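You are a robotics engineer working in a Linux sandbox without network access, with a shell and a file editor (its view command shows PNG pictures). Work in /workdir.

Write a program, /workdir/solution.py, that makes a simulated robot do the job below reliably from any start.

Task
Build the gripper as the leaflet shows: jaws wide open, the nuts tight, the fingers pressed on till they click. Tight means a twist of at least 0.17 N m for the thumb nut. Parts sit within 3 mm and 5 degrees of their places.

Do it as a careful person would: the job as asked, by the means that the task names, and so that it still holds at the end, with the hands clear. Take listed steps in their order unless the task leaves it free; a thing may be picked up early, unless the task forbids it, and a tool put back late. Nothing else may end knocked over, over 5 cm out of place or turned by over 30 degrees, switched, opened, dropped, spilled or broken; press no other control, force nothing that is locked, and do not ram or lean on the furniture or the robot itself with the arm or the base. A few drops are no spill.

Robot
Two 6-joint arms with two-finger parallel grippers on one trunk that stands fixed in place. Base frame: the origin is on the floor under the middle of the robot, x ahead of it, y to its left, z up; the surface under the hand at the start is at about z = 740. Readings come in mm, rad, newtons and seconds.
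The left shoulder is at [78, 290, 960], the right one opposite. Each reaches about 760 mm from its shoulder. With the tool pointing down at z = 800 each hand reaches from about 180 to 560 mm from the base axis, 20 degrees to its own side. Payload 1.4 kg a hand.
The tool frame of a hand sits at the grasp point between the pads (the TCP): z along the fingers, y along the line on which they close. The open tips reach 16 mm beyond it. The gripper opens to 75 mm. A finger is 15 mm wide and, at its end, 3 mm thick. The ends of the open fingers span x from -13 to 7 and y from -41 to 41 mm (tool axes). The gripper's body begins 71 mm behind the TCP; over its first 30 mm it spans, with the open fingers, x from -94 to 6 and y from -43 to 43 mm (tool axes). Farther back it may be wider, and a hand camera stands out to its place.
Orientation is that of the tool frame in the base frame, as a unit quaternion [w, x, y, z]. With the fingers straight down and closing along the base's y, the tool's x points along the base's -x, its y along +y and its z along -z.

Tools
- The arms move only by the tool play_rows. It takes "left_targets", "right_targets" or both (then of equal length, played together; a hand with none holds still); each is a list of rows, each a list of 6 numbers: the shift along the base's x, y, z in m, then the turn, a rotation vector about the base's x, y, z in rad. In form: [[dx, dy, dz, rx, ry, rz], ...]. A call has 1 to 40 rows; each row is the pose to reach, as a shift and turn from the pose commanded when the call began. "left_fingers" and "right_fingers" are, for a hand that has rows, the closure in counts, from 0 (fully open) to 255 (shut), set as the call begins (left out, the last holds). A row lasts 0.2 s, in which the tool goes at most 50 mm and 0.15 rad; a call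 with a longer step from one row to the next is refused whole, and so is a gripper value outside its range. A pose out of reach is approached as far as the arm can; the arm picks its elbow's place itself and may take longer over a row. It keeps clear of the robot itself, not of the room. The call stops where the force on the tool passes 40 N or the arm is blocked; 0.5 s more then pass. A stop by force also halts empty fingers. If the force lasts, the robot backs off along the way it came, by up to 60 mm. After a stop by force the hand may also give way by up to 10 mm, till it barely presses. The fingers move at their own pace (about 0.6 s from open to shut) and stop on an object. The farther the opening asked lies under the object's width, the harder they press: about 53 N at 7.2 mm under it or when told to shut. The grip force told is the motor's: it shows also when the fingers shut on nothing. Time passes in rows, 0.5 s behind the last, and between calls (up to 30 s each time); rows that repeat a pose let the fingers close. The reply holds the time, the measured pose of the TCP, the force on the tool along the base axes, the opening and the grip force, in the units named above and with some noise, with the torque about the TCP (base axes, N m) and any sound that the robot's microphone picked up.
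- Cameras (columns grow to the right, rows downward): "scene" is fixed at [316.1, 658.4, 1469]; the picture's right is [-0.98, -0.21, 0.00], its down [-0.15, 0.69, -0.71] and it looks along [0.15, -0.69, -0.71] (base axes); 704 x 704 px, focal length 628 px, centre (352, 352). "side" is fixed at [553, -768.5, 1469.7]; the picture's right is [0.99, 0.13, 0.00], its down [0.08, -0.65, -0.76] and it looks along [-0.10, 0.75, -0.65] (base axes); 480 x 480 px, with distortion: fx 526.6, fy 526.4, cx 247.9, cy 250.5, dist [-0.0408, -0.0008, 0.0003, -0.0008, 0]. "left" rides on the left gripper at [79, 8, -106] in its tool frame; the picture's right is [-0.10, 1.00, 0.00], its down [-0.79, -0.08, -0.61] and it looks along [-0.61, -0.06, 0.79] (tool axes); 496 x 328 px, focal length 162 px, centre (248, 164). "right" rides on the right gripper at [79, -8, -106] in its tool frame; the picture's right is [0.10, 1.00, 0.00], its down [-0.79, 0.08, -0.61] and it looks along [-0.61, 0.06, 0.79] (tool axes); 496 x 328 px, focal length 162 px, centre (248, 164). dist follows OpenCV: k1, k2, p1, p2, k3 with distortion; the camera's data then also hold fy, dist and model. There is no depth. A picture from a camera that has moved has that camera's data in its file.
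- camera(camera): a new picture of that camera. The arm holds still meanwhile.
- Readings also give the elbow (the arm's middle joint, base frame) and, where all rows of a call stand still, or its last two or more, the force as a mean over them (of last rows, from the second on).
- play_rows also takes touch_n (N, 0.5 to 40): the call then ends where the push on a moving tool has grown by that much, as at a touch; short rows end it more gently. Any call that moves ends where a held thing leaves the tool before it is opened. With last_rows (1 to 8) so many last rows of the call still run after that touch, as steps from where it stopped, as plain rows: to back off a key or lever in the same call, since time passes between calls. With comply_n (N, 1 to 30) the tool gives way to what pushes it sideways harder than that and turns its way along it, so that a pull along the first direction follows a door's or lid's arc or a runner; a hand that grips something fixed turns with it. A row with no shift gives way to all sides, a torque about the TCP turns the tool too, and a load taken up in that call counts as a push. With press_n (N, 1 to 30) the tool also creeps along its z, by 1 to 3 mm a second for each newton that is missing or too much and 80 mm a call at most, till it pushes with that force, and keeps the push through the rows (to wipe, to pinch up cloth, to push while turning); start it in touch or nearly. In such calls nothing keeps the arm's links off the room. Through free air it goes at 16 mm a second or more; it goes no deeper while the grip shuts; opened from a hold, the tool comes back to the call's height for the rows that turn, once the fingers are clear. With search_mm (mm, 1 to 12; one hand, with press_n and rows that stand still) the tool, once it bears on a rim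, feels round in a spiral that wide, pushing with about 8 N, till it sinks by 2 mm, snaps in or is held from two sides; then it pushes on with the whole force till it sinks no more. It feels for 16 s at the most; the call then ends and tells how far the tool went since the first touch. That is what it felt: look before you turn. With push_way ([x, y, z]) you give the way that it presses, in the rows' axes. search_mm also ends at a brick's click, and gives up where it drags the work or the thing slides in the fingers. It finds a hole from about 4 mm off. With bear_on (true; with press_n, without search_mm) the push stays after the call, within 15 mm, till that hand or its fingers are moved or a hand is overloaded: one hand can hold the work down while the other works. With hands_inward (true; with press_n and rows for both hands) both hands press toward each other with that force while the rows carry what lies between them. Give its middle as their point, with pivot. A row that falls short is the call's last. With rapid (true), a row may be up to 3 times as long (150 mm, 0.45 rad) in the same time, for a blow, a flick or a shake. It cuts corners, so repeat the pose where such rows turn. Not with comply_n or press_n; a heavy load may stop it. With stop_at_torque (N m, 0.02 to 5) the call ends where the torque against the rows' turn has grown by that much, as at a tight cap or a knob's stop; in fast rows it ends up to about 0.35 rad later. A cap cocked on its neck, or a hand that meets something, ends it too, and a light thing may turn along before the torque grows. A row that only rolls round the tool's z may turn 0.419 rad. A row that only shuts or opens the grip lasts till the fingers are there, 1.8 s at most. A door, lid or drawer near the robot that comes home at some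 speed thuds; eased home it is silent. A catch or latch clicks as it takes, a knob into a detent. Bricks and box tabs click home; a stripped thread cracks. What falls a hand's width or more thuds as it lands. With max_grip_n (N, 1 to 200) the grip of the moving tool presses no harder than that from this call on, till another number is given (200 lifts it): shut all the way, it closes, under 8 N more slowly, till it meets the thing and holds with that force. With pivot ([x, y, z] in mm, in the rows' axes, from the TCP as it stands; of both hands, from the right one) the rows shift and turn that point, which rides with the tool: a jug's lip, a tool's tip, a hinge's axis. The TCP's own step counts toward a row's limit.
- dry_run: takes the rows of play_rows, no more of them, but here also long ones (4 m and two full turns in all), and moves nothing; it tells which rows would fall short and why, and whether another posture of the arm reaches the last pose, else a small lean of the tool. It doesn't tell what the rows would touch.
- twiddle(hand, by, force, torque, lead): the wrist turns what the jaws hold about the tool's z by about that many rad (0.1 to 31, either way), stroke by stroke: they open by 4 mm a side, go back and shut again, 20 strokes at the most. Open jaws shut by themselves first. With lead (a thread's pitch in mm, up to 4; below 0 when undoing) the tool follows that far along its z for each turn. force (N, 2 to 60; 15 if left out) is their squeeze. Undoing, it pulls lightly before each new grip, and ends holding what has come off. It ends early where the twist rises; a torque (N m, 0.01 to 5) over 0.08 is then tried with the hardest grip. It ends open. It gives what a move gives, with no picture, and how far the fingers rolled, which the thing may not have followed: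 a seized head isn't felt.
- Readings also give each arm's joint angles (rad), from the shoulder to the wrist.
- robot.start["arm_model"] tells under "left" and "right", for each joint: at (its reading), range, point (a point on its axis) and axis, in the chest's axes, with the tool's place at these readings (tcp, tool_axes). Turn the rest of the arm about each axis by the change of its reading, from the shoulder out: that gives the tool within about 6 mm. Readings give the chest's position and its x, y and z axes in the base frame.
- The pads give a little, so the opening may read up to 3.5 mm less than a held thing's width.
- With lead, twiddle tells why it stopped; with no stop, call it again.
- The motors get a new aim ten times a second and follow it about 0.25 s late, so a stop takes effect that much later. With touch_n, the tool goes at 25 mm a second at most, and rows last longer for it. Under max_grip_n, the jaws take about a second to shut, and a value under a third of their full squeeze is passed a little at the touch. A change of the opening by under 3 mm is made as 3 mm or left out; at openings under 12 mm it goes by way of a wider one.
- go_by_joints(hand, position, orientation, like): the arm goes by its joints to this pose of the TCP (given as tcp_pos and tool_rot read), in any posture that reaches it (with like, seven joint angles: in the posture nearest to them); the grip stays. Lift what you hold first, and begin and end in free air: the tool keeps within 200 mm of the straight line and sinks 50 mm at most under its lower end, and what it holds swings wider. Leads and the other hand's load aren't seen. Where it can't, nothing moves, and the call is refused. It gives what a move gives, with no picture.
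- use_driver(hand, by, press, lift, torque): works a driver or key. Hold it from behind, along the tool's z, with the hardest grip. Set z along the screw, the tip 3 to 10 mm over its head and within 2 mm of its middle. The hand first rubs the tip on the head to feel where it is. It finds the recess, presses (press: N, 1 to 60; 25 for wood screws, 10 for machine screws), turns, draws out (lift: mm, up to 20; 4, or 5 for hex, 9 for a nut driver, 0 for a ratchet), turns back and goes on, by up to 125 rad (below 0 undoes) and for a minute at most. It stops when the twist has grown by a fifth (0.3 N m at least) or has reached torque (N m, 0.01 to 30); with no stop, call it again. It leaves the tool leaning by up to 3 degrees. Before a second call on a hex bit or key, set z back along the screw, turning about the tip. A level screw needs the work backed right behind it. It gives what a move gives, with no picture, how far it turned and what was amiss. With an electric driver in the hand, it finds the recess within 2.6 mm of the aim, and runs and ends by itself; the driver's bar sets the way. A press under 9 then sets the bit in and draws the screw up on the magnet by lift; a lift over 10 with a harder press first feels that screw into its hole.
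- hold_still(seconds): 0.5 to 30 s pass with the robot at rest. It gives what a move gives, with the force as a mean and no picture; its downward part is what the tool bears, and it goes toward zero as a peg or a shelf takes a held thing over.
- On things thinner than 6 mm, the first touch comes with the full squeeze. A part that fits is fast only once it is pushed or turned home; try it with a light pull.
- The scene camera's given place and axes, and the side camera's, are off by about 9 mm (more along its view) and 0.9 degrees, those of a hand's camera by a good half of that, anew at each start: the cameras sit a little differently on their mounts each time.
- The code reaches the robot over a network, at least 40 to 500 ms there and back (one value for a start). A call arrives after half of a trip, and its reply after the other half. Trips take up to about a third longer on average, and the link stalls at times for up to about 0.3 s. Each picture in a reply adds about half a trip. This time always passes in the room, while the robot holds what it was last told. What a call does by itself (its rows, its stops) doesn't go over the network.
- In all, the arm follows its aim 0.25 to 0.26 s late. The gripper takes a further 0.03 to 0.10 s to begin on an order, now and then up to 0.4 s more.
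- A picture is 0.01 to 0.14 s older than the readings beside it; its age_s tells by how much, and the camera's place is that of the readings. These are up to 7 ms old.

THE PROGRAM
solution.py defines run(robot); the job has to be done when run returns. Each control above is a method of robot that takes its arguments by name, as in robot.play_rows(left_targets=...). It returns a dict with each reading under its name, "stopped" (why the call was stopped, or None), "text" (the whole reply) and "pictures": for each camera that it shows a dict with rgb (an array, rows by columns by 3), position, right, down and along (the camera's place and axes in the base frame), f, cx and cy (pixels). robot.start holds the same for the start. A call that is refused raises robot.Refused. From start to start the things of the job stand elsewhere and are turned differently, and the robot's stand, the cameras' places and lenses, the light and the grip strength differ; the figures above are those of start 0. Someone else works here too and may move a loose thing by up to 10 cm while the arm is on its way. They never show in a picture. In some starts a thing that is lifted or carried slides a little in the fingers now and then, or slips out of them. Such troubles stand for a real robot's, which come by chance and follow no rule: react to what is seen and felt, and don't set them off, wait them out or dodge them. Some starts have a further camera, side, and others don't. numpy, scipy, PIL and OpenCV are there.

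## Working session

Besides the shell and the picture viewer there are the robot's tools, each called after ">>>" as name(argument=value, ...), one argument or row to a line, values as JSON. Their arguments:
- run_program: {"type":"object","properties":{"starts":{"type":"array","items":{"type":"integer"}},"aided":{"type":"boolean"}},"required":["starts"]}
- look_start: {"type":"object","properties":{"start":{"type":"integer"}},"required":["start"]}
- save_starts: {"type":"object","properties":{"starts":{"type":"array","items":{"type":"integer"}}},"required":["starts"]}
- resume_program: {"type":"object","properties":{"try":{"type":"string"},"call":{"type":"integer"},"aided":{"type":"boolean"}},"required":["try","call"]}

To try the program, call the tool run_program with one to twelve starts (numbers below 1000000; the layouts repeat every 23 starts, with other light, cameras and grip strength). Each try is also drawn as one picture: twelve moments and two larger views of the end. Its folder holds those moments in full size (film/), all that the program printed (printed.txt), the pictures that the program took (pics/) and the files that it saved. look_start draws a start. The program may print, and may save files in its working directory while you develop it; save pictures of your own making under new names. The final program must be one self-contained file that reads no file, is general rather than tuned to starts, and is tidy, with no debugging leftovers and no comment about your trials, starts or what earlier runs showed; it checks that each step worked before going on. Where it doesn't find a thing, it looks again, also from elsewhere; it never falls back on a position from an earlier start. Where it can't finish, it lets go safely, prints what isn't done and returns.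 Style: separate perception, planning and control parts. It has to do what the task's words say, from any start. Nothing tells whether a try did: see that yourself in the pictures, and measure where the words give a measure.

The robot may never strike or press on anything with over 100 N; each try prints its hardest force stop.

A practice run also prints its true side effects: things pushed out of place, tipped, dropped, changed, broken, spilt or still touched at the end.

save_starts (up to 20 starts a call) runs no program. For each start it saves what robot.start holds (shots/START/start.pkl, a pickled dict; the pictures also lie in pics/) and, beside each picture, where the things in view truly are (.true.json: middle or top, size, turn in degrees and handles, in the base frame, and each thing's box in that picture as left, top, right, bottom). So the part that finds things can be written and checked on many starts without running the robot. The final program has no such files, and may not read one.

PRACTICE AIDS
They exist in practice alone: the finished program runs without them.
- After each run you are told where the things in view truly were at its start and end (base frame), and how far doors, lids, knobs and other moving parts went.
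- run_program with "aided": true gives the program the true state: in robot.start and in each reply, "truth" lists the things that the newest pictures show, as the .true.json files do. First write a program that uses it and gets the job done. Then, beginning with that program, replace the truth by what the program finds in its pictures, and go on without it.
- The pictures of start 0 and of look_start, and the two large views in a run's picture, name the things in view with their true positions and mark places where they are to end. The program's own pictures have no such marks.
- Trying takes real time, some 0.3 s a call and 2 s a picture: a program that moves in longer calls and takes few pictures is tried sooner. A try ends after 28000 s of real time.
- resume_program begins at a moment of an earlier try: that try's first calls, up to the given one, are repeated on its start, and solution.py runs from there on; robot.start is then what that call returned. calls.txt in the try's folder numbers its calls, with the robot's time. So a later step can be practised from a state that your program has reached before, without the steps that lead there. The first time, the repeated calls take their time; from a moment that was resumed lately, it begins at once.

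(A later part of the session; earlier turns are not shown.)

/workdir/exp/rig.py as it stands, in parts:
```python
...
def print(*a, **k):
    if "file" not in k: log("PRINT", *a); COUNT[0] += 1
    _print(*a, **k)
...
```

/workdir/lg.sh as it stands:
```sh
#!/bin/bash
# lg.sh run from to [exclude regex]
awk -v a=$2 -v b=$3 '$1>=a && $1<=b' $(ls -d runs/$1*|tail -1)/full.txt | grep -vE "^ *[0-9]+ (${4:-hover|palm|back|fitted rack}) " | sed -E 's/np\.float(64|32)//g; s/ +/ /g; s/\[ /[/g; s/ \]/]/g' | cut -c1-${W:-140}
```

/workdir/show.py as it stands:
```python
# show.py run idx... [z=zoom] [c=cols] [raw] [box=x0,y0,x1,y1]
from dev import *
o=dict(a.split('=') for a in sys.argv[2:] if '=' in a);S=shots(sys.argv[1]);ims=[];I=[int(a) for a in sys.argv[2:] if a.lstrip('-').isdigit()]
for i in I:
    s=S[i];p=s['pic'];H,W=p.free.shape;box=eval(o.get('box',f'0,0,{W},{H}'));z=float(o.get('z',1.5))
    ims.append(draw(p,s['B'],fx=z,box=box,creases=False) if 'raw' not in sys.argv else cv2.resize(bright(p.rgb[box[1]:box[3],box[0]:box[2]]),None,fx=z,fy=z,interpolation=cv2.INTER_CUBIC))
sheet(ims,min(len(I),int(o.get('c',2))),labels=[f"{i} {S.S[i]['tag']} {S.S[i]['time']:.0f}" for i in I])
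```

View /workdir/v/a.png

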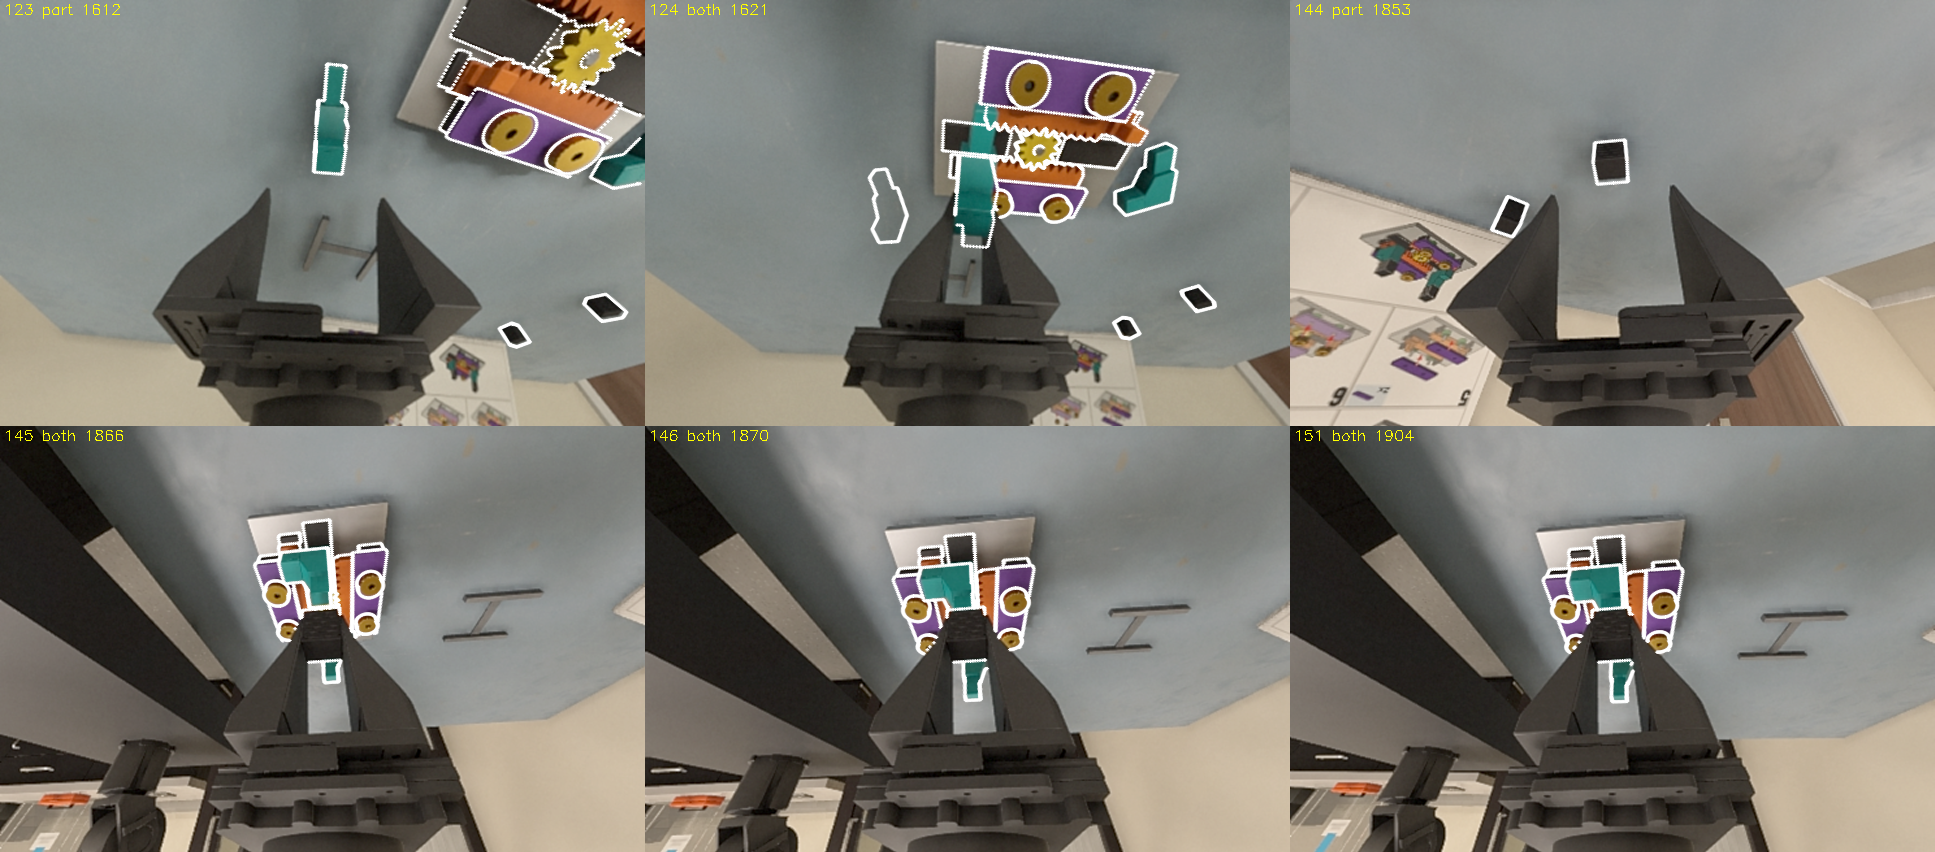

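```bash
cd /workdir && cat > t52.py <<'EOF'
import re,glob,sys
for f in sorted(glob.glob(f'runs/{sys.argv[1]}_start*/full.txt')):
    kind=None;row=''
    for l in open(f):
        l=re.sub(r'\[\s*','[ ',l).replace(']',' ]');w=l.split()
        if len(w)<2: continue
        if w[1]=='==':
            if row and 'p' in row[12:]: print(f.split('/')[1][9:],row[:330])
            kind=w[2];row=f'{w[0]} {kind} w{w[8] if len(w)>8 else ""}: ' if kind==sys.argv[2] else ''
        elif row:
            n=[float(x) for x in re.findall(r'-?\d+\.?\d*',' '.join(w[2:]))]
            if w[1]=='slid?': row+=f'S({n[0]:.2f},{n[2]:.0f},{n[4]:.0f}) '
            if w[1]=='load' and 'p' not in row[12:]: row+=f'L({n[0]:.2f},{n[3]:.1f}) '
            if w[1]=='peck': row+=f'p{n[2]:.0f} '
            if w[1]=='lowered': row+=f'l{n[3]:.0f}@{n[9]:.0f} '
            if w[1]=='press': row+=f'P{n[3]:.0f}@{n[9]:.0f} '
            if w[1]=='PRINT': row+='!! '
    if row and 'p' in row[12:]: print(f.split('/')[1][9:],row[:330])
EOF
python3 t52.py 021 pad
```

```text
47 1703 pad w0: L(0.88,0.3) p21 l4@6 P2@16 P1@16 P0@16 P-2@24 P-4@24 P-10@30 P-5@28 
47 1744 pad w0: L(0.81,-0.0) p22 p19 l7@7 P2@14 P-1@16 P-2@14 P-2@17 P-3@20 !! 
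48 1871 pad w0: L(0.71,-0.2) S(0.75,-2,3) p21 S(0.72,-2,2) l-0@5 P-1@10 P-1@12 P-3@19 
48 1950 pad w5: L(0.88,0.3) p13 l4@8 P2@17 P-0@16 P-2@19 P-2@20 P-5@28 P-4@27 !! 
50 2275 pad w0: L(0.90,0.5) p23 p22 l10@6 P4@18 P2@19 P-1@20 P-2@20 P-3@27 P-4@27 P-9@33 l6@16 P6@20 P5@21 P3@25 P2@29 P-2@29 P1@28 !! !! !! !! !! 
51 1672 pad w5: L(0.81,-0.2) p21 l13@7 P6@16 P3@19 P1@21 P-0@18 P-3@27 P-4@26 P-8@32 
51 1711 pad w5: L(0.83,0.7) p21 l-1@3 P-2@9 P-2@10 P-3@14 P-4@16 P-4@21 !! 
52 1927 pad w0: L(0.97,-3.5) p23 p22 l12@7 P7@17 P4@21 P2@23 P-0@24 P-2@22 P-3@25 P-7@32 
52 2056 pad w5: L(0.82,0.9) p21 l6@6 P1@14 P-0@14 P-4@18 P-4@20 P-5@23 !! 
55 1843 pad w10: L(0.69,1.7) S(0.91,-1,4) p20 l19@13 l18@20 p20 l18@15 l17@18 p19 l17@15 l16@18 p19 l17@14 l16@18 p18 l17@14 l16@19 p18 l16@15 l16@19 p18 l16@14 l15@19 P15@21 P14@23 P12@28 P7@29 !! 
58 1899 pad w0: L(0.95,-0.2) p19 l3@5 P-2@13 P-1@10 P-2@12 P-2@15 P-2@19 
58 2003 pad w0: L(0.95,0.2) p17 l-5@6 P-5@9 P-6@12 P-6@12 P-6@16 P-6@21 !! 
59 1762 pad w0: L(0.86,-0.2) p19 l-1@8 P-1@10 P-1@11 P-2@16 P-2@16 P-3@19 
59 1864 pad w0: L(0.97,0.4) p22 p22 S(0.73,-1,1) l21@16 l20@21 p22 S(0.79,-1,1) l21@15 l20@21 p22 l21@16 l20@20 p22 S(0.74,-1,1) p22 l20@18 l20@22 p22 S(0.74,-1,1) l20@17 l19@21 p22 p22 l20@16 l19@21 p22 l20@17 l19@21 !! 
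59 1963 pad w3: L(0.96,0.1) p22 p14 l-1@10 P-1@11 P-2@12 P-2@16 P-3@23 !! 
59 2056 pad w8: L(0.92,-0.9) p22 p22 p22 p22 l19@16 l18@20 p20 l19@14 l18@20 p20 l18@15 l17@20 p20 l18@14 l17@20 p19 l17@15 l16@21 p19 l17@15 l16@19 p18 l17@15 l16@20 !! 
59 2264 pad w1: L(0.97,0.3) p19 l2@4 P-3@13 P-2@10 P-2@13 P-3@15 P-4@19 !! 
67 1990 pad w0: L(0.85,-0.4) p21 l4@5 P-0@14 P-0@17 P-1@17 P-1@20 P-1@25 P-1@25 P-1@28 P-5@31 P-5@35 
67 2073 pad w0: L(0.74,-0.1) S(0.87,-3,4) p19 l3@6 P-2@13 P-2@16 P-2@17 P-3@24 !! 
```

```bash
cd /workdir && ./lg.sh 021_start59 1835 2030 'hover|palm|back|fitted rack|--|lowered|load' | grep -v "fitted rack" | cut -c1-110 | head -75
```

```text
1845 pic 129 part
1845 part pad 1.0 98 0.0 [7.5 -5. -2.2 -0.1 -0. -1.9]
1850 landed [1.1 0.7 0.2] [-0.2 1.3 0.1] [1.4 0.1 8.4]
1851 closed 22.1 24
1857 pic 130 load
1860 put [0.1 -0.5 2.2 -0.2 -0.1 -0.2] [-0.6 0.9 6.]
1864 == pad right 0.07 tilt [0, 0] 20 [395.1 -175.5 740.] [337.7 -64.9 810.2]
1877 pic 131 part
1877 part pad 0.96 129 0.0 [0.09 -0.74 0.01 0.02 -0.14 -0.91]
1881 landed [-1.1 -0.8 -0.6] [1.6 0.3 -0.] [0.1 0. 8.]
1882 closed 18.0 20
1888 pic 132 both
1888 fitted finger 0.53 176 0.83 0.6 [-1.1 -0.3 0.1 0.2 -0.5 0.1]
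1892 peck [-1.4 1.1 21.6 0.1 0.3 -0.1] [-0.7 -1.1 7.3] [-1.5 -0.1 0.]
1892 pic 133 both
1892 fitted finger 0.49 102 0.58 0.62 [-0.14 0.1 -0.06 -0.3 -0.18 0.29]
1892 seen [-1.8 0.6 22.5 0.3 0.3 -0.3]
1895 peck [0.1 0.9 22.4 0.1 0.2 0.] [-0.6 -0.6 8.2] [-1.7 0.3 0.]
1895 slid? 0.73 35 [-0.9 -0. 1.2 -0. 0. -0.]
1895 pic 134 both
1895 fitted finger 0.64 131 0.58 0.61 [-0.14 -0.01 -0.01 -0.23 -0.3 0.24]
1895 seen [0.3 0.7 22.2 0.3 0.3 -0.2]
1902 peck [0.4 -0.3 22.4 0.3 0.3 -0.1] [0.2 -0.3 7.5] [-1.9 0.4 0.]
1902 slid? 0.79 35 [-0.7 -0. 1. -0. -0. 0.]
1902 pic 135 both
1902 fitted finger 0.62 138 0.61 0.6 [-0.1 -0.04 0.04 0.25 -0.37 0.06]
1902 seen [0.7 -0.1 22.1 -0.3 0.6 -0.2]
1909 peck [-2. 1. 21.8 0.6 0.2 0.] [0.3 -0.2 8.9] [-2.2 0. 0.]
1909 pic 136 both
1909 fitted finger 0.51 107 0.56 0.6 [-0.19 0.16 -0.04 0.4 -0.4 0.17]
1909 seen [-1.3 0.8 21.6 0. 0.5 -0.2]
1916 peck [1.2 2.2 22.1 0.7 0.2 -0.] [0.7 -0.8 8.1] [-2.4 0.7 0.]
1916 slid? 0.74 35 [-0.56 -0.04 0.77 -0.01 0.05 0.01]
1916 pic 137 both
1916 fitted finger 0.59 121 0.53 0.59 [0.11 0.18 -0.1 -0.27 -0.16 0.04]
1916 seen [1.3 1.9 22. 0.8 0.5 -0.1]
1920 peck [0.9 0.7 21.9 0.6 0.1 0.] [1.1 -0.2 9.1] [-2.2 0.7 0.]
1920 pic 138 both
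1920 fitted finger 0.6 128 0.57 0.57 [-0.17 -0.01 0.01 0.26 -0.3 0.03]
1920 seen [1.4 0.9 21.8 0.2 0.4 -0.1]
1927 peck [-1. -0.3 22.3 0.5 0. -0.1] [-0.1 0. 8.8] [-2.3 0.8 0.]
1927 slid? 0.74 35 [-0.52 -0.04 0.65 -0. 0.01 -0.]
1927 pic 139 both
1927 fitted finger 0.55 129 0.57 0.59 [-0.1 0.08 0. 0.37 -0.04 0.01]
1927 seen [-1.2 -0.9 21.2 0.1 -0. -0.1]
1934 peck [1.3 -2.7 21.9 0.1 0.1 0.2] [0.6 -1. 6.4] [-1.8 0.5 0.]
1934 pic 140 both
1934 fitted finger 0.66 149 0.64 0.57 [0.16 -0.3 0.12 -0.01 -0.12 -0.08]
1934 seen [1.3 -2.9 21.9 0.2 0.5 0.2]
1937 peck [1.4 -1.5 22.1 0.1 0.1 0.] [-0.3 -0.9 7.3] [-1.7 0.5 0.]
1937 pic 141 both
1937 fitted finger 0.63 147 0.63 0.58 [0.1 0.03 -0. -0.14 0.07 0.31]
1937 seen [1.4 -1.9 21.4 0.2 -0.1 -0.3]
1944 peck [-1.4 1.7 21.9 0.3 0.2 0.] [-0.3 -1. 8.1] [-1.7 0.6 0.]
1944 pic 142 both
1944 fitted finger 0.49 121 0.53 0.58 [-0.27 0.26 -0.11 -0.28 0.2 -0.15]
1944 seen [-1.3 1.1 21.2 0.3 -0.2 0.1]
1948 TROUBLE 
1948 PRINT Trouble with the pad: the pad did not enter
1956 pic 143 load
1959 put [-0.8 -0.3 -1.4 0.1 0.2 -0.1] [-0.7 -1.3 7.2]
1963 == pad right 0.37 tilt [5, 3] 24 [394.2 -175.3 740.] [337.7 -68. 810.1]
1969 pic 144 part
1969 part pad 1.0 126 0.0 [-0.34 0.9 -0.53 -0.18 0.06 0.67]
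1972 landed [-1.8 -1.3 -0.4] [-0.7 -2.1 -0.1] [-0.8 -2.6 8.5]
1973 closed 22.1 24
1982 pic 145 both
1982 fitted finger 0.56 139 0.99 0.64 [-2.2 -1. -0.1 1.6 0.1 0.2]
1986 peck [-0.6 1.3 21.8 -0.4 0.4 0.1] [0.5 0.1 5.7] [-1.4 0.2 0.]
1986 pic 146 both
1986 fitted finger 0.48 115 0.79 0.54 [-1.4 -0.2 -0.2 0.5 -0.4 0.4]
1986 seen [1.3 1.9 22.2 -0.7 0.3 -0.3]
1989 peck [-0.3 -1.2 13.6 -0.1 0.4 0.2] [1.3 0.5 1.] [-1. -0.22 0.]
1992 press 12 [-1.6 -1.5 -1.1 -0.8 0.9 0.1] [0.3 0.8 10.6] 1.05 0
1994 press 16 [-1.4 -1.9 -1.5 -0.9 1.1 0.1] [-1.9 -1.5 11.6] 0.8 0
```

```bash
cd /workdir && grep "==\|verify\|fitted finger\|fitted pad\|PRINT" runs/021_start59/full.txt | awk '($1>1600 && $1<1832)||($1>1995&&$1<2060)' | sed -E 's/ +/ /g' | cut -c1-110; python3 show.py 021_start59 132 145 147 148 z=2.6 c=2 box=120,20,380,220
```

```text
1634 pic 112 verify
1634 == finger left 8.43 tilt [45, 45] 16 [540.2 252.1 750. ] [440. 305. 740.]
1664 == finger left 0.05 tilt [0, 0] 20 [438.5 306.9 740. ] [328.9 52.6 772. ]
1696 pic 117 verify
1696 fitted finger 0.98 244 1.0 0.99 [-0.54 -0.94 0.72 0.64 0.38 -0.07]
1696 == finger left 8.41 tilt [45, 45] 16 [552.2 168.5 750. ] [440. 305. 740.]
1728 == finger left 0.15 tilt [5, 5] 20 [439.1 303.7 740. ] [349.9 -58.2 772. ]
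1762 pic 122 verify
1762 fitted finger 0.97 206 1.0 0.99 [ 0.4 0.1 1.7 0.1 -0.1 0.4]
1762 == pad left 0.04 tilt [0, 0] 20 [408. 374.2 740. ] [341.7 50.8 810.3]
1779 fitted finger 0.98 207 0.93 0.99 [-0.74 -0.55 -0.02 0.13 0.44 -0.15]
1783 fitted finger 0.99 172 0.75 0.99 [ 0.02 0.58 0.4 -0.95 0.06 0.31]
1801 pic 126 verify
1801 fitted pad 0.85 116 1.0 0.82 [ 0.7 0.5 -2.6 -0.3 0.3 -0.5]
1805 fitted finger 0.99 150 0.63 0.95 [ 0.3 -1.8 -0.4 1.2 0.2 0.5]
1819 pic 127 verify
1819 fitted finger 1.0 147 0.59 1.0 [ 0.3 -1.4 0.8 1.1 -0.1 -0. ]
1819 == pad right 1.14 tilt [5, 5] 24 [ 500.9 -612.7 740. ] [337.7 -64.9 810.2]
2005 pic 147 verify
2005 fitted pad 0.43 102 1.0 0.01 [-0.1 1.5 1. -1.6 -0.1 -0.2]
2011 pic 148 verify
2011 fitted pad 0.26 97 1.0 0.04 [-0.44 0.29 0.54 -0.2 -0.09 -0.04]
2011 PRINT Trouble with the pad: the pad is not at its place
2024 fitted finger 0.96 164 1.0 0.99 [ 5. 0.4 0.5 -1.2 2. -0.4]
2038 pic 150 verify
2038 fitted finger 0.96 160 1.0 0.98 [-2.2 0. 0.7 -2. 2.7 -0.3]
2042 fitted finger 0.93 162 1.0 0.99 [-1.9 0.2 0.3 -1.6 1.9 -0.2]
2056 pic 151 verify
2056 fitted finger 0.93 161 1.0 0.98 [ 4.4 -0.4 2.9 -2.2 2.5 -0.3]
2056 == pad left 0.91 tilt [10, 8] 20 [ 315.7 -126.7 740. ] [340.3 -66. 810.1]
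```

View /workdir/v/a.png

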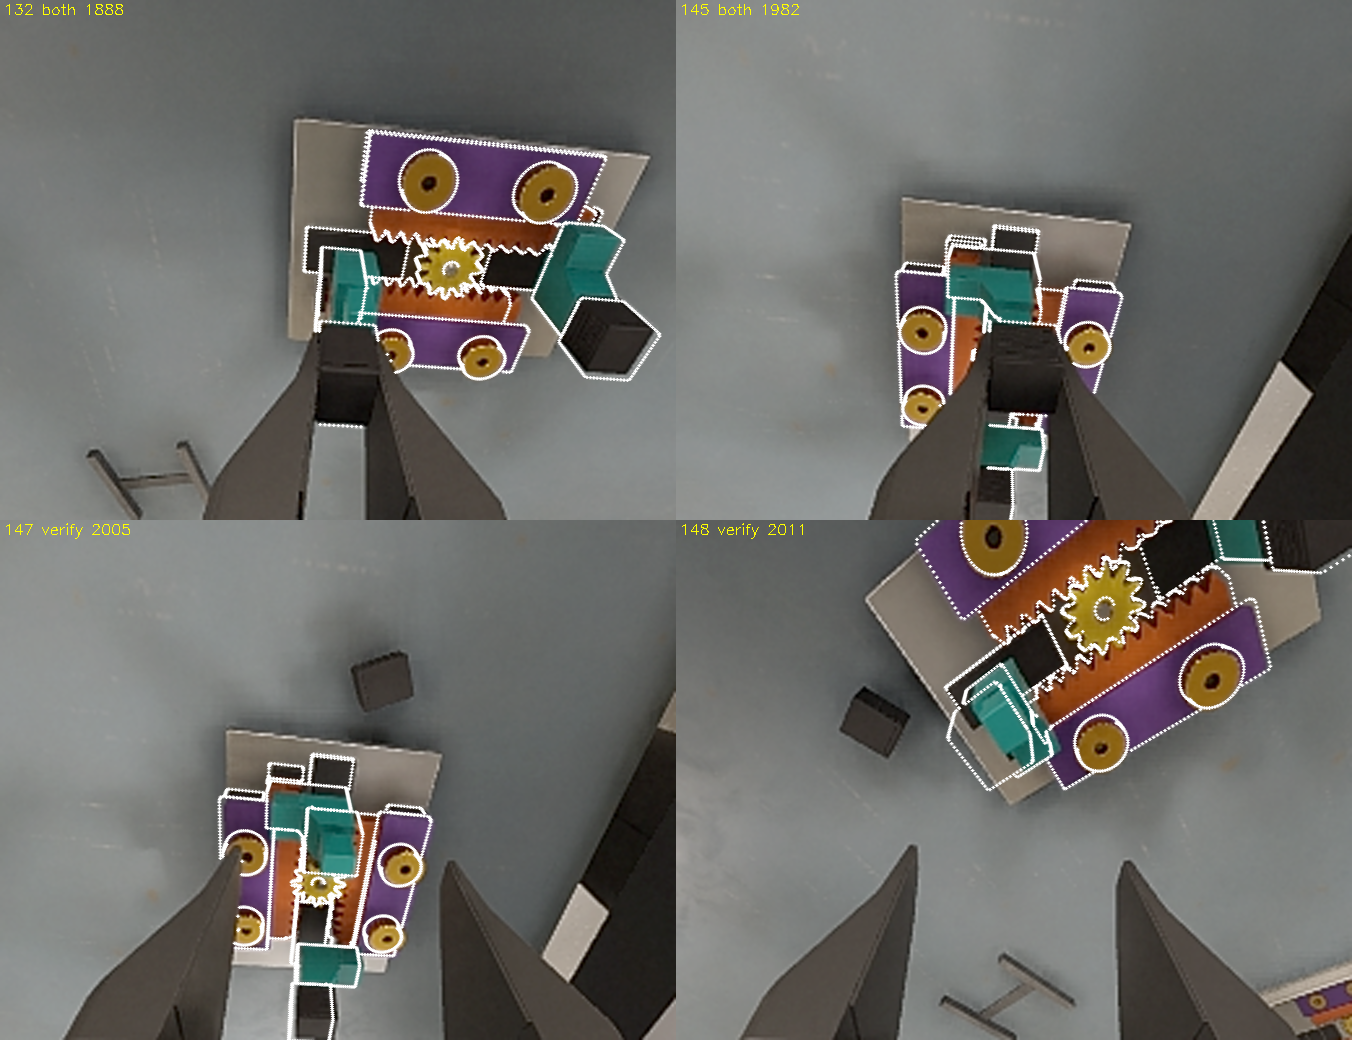

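```bash
cd /workdir && grep "fitted rack" runs/021_start59/full.txt | awk '($1>1795 && $1<1832)' | sed -E 's/ +/ /g' | cut -c1-110; echo 60; ./lg.sh 021_start60 468 600 'hover|palm|back|--|pic|load' | cut -c1-100| head -44; echo 67; grep -B42 "PRINT.*nut did not enter" runs/021_start67/full.txt | grep "==\|seen\|first\|part\|slid" | sed -E 's/ +/ /g' | cut -c1-100
```

```text
1801 fitted rack 0.79 159 0.51 0.89 [ 1.9 0. 0. -0. -0. 0.1]
1801 fitted rack 0.61 129 0.58 0.95 [ 1.7 -0.1 0. 0. 0. 0. ]
1819 fitted rack 0.92 136 0.41 0.95 [-0.17 -0.06 0.03 0.01 -0.05 0.04]
1819 fitted rack 0.5 121 0.58 0.94 [-6.1 -0.1 0. 0. -0. 0. ]
60
 468 == rack right 0.04 tilt [0, 0] 9.6 [397.3 -179.2 740.] [321.2 7.6 752.]
 481 part rack 0.81 316 0.5 [-16.2 -9.1 -0.7 0.1 0.1 0.]
 485 landed [-0.04 0.18 -0.11] [-0.09 0.17 0.11] [0.4 0. 1.3]
 487 closed 8.8 9.6
 493 slid? 0.62 278 [0.2 0.1 1.6 -0.1 0.4 0.3]
 493 fitted rack 0.64 233 0.72 1.0 [-0.01 0.02 0.06 -0.04 -0.01 0.25]
 493 rack x 7.93
 497 peck [0.1 0.5 9.9 -0.1 0.3 0.3] [-0.7 -0.5 5.1] [-0.79 0.33 0.]
 497 slid? 0.67 277 [0.2 -0. 1.8 -0. 0.1 0.]
 497 fitted rack 0.71 194 0.55 0.99 [-0.02 0.09 0.03 -0.05 -0.03 0.21]
 497 rack x 7.93
 497 seen [0.2 -0.1 10.2 0.1 -0.2 0.3]
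 502 peck [1.6 -0.8 13.7 -0.6 0.3 -0.] [0.3 2.3 6.1] [-0.42 0.64 0.]
 502 slid? 0.75 301 [0.3 -0.1 1.2 -0. -1.2 0.1]
 502 fitted rack 0.74 198 0.55 0.99 [-0.07 0.14 0.03 -0.07 -0.03 0.22]
 502 rack x 7.98
 502 seen [1.5 -0.9 11.5 -0.8 0.2 0.1]
 506 peck [-0.4 0.6 12.3 -0.4 0.2 -0.1] [0. 1.1 5.8] [-0.17 0.81 0.]
 506 slid? 0.67 303 [-8. 0.1 0.5 -0.1 -0.3 -0.]
 506 fitted rack 0.7 202 0.59 0.99 [-0.09 0.08 0.05 -0.06 -0.02 0.24]
 506 rack x 8.0
 506 seen [-0.9 0.8 12.2 -0.2 0.2 -0.2]
 511 peck [0.7 0.1 9.5 -0. 0. 0.] [1.1 1. 5.5] [0.08 0.54 0.]
 511 slid? 0.7 277 [-0.15 -0.08 0.64 0. 0.45 -0.04]
 511 fitted rack 0.72 199 0.54 0.99 [-0.08 0.03 0.05 -0.07 -0.03 0.24]
 511 rack x 7.99
 511 seen [1.2 -0. 9.4 -0.1 0. 0.]
 516 peck [0.3 1. 13.4 -0.4 0.1 -0.] [0.4 1.2 6.6] [-0.08 0.53 0.]
 516 slid? 0.68 292 [-8. 0.1 0.7 -0.1 0.4 -0.1]
 516 fitted rack 0.66 195 0.55 0.99 [-0.05 0.07 0.01 -0.07 -0.01 0.23]
 516 rack x 7.96
 516 seen [0.5 0.9 12. -0.2 -0.1 0.]
 520 peck [-0.5 -0.4 9.7 0. 0.1 -0.1] [0. 1.3 6.3] [-0.07 0.75 0.]
 520 slid? 0.73 299 [-8. -0.1 0.9 0. 0.6 -0.1]
 520 fitted rack 0.73 204 0.55 0.99 [-0.16 0.03 0.07 -0.06 -0.04 0.19]
 520 rack x 8.07
 520 seen [-0.5 -0.4 9.4 -0.2 0.2 -0.2]
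 525 peck [1.4 -1. 12.6 -0.6 0.3 -0.2] [1. 1.3 6.] [-0.09 0.9 0.]
 525 slid? 0.74 299 [-0.04 -0.01 -0.09 -0.01 -0.43 0.04]
 525 fitted rack 0.71 200 0.54 1.0 [-0.13 0. 0.05 -0.06 -0.03 0.23]
 525 rack x 8.04
 525 seen [2.1 -0.6 11.2 -0.4 0.5 0.]
 530 peck [-2. 1.1 12.5 -0.2 0.4 -0.1] [0.1 2.6 6.] [-0.14 0.82 0.]
 530 slid? 0.67 295 [-7.9 0. 0.5 -0. 0.4 -0.]
67
1066 slid? 0.6 55 [-1.2 0.1 1.6 0. -1.4 0. ]
1066 seen [ 0.2 0.6 10.6 -0.2 0.4 -0.3]
1069 slid? 0.61 56 [ 0.01 -0.12 0.63 -0.02 -0.55 -0. ]
1069 seen [-0.3 -1.4 7.7 -0.1 0.2 -0.4]
1073 seen [-0.6 -1.8 7.8 -0.6 0.7 -0.5]
1082 slid? 0.71 55 [-1.5 0.1 1.6 0.1 -0.9 0. ]
1082 seen [ 1.2 1.7 10.2 0.5 -0.4 -0.8]
1086 slid? 0.63 56 [-0.6 -0.1 1. 0. -1.3 -0. ]
1086 seen [-0.4 -1.4 7.4 -0.1 0.1 -0.1]
1089 seen [ 0.1 1.5 10.2 -0.1 0.4 -0.5]
1093 seen [-0.9 1. 10.1 0.1 0.2 -0.1]
1097 seen [-0.9 0.3 10.1 0.3 0.6 -0.3]
```

```bash
cd /workdir && grep " pic " runs/021_start60/full.txt | awk '($1>478 && $1<600)' | tr '\n' ';'; ./lg.sh 021_start60 556 612 'hover|palm|back|--|pic|fitted|rack x' | cut -c1-100| head -24; python3 show.py 021_start60 $(grep " pic " runs/021_start60/full.txt | awk '($1>478 && $1<499)||($1>509&&$1<513){print $3}') z=2.4 c=2 box=80,0,440,240
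```

```text
 481 pic 55 part; 493 pic 56 both; 497 pic 57 both; 502 pic 58 both; 506 pic 59 both; 511 pic 60 both; 516 pic 61 both; 520 pic 62 both; 525 pic 63 both; 530 pic 64 both; 534 pic 65 both; 539 pic 66 both; 548 pic 67 load; 561 pic 68 part; 573 pic 69 both; 588 pic 70 verify; 556 == rack right 1.29 tilt [0, 0] 11.6 [394.3 -174.5 740.] [320.7 7.9 752.]
 561 missed keeper [648.7 -190.5 752.] 0.58 95 1.0
 561 missed keeper [584.9 -192.8 752.] 0.57 78 1.0
 561 found keeper 1 [647. -189.4 752.] 2
 561 part rack 0.92 240 0.63 [15.8 5.4 -2.3 -0.4 -0.2 0.3]
 565 landed [-0.62 0.34 -0.05] [0.53 -0.46 0.05] [0.1 -0.3 1.1]
 567 closed 10.9 11.6
 573 load 0.76 212 0.66 [0.82 0.08 -0.81 0.07 -0.01 -0.03]
 577 peck [0.1 0.7 3.3 0.2 0.3 0.2] [0.1 -0.5 0.6] [-0.79 0.41 0.]
 579 lowered 6 [-0.53 -0.45 0.98 -0.39 0.12 0.32] [-0.2 -1.7 9.5]
 599 landed [-0.95 0.14 0.77] [-0.14 0.96 -0.76] [0.7 0.3 1.9]
 600 closed 9.2 9.6
 610 == keeper right 5.65 tilt [15, 15] 31 [584.9 -192.8 749.] [298.9 -0.5 764.7]
```

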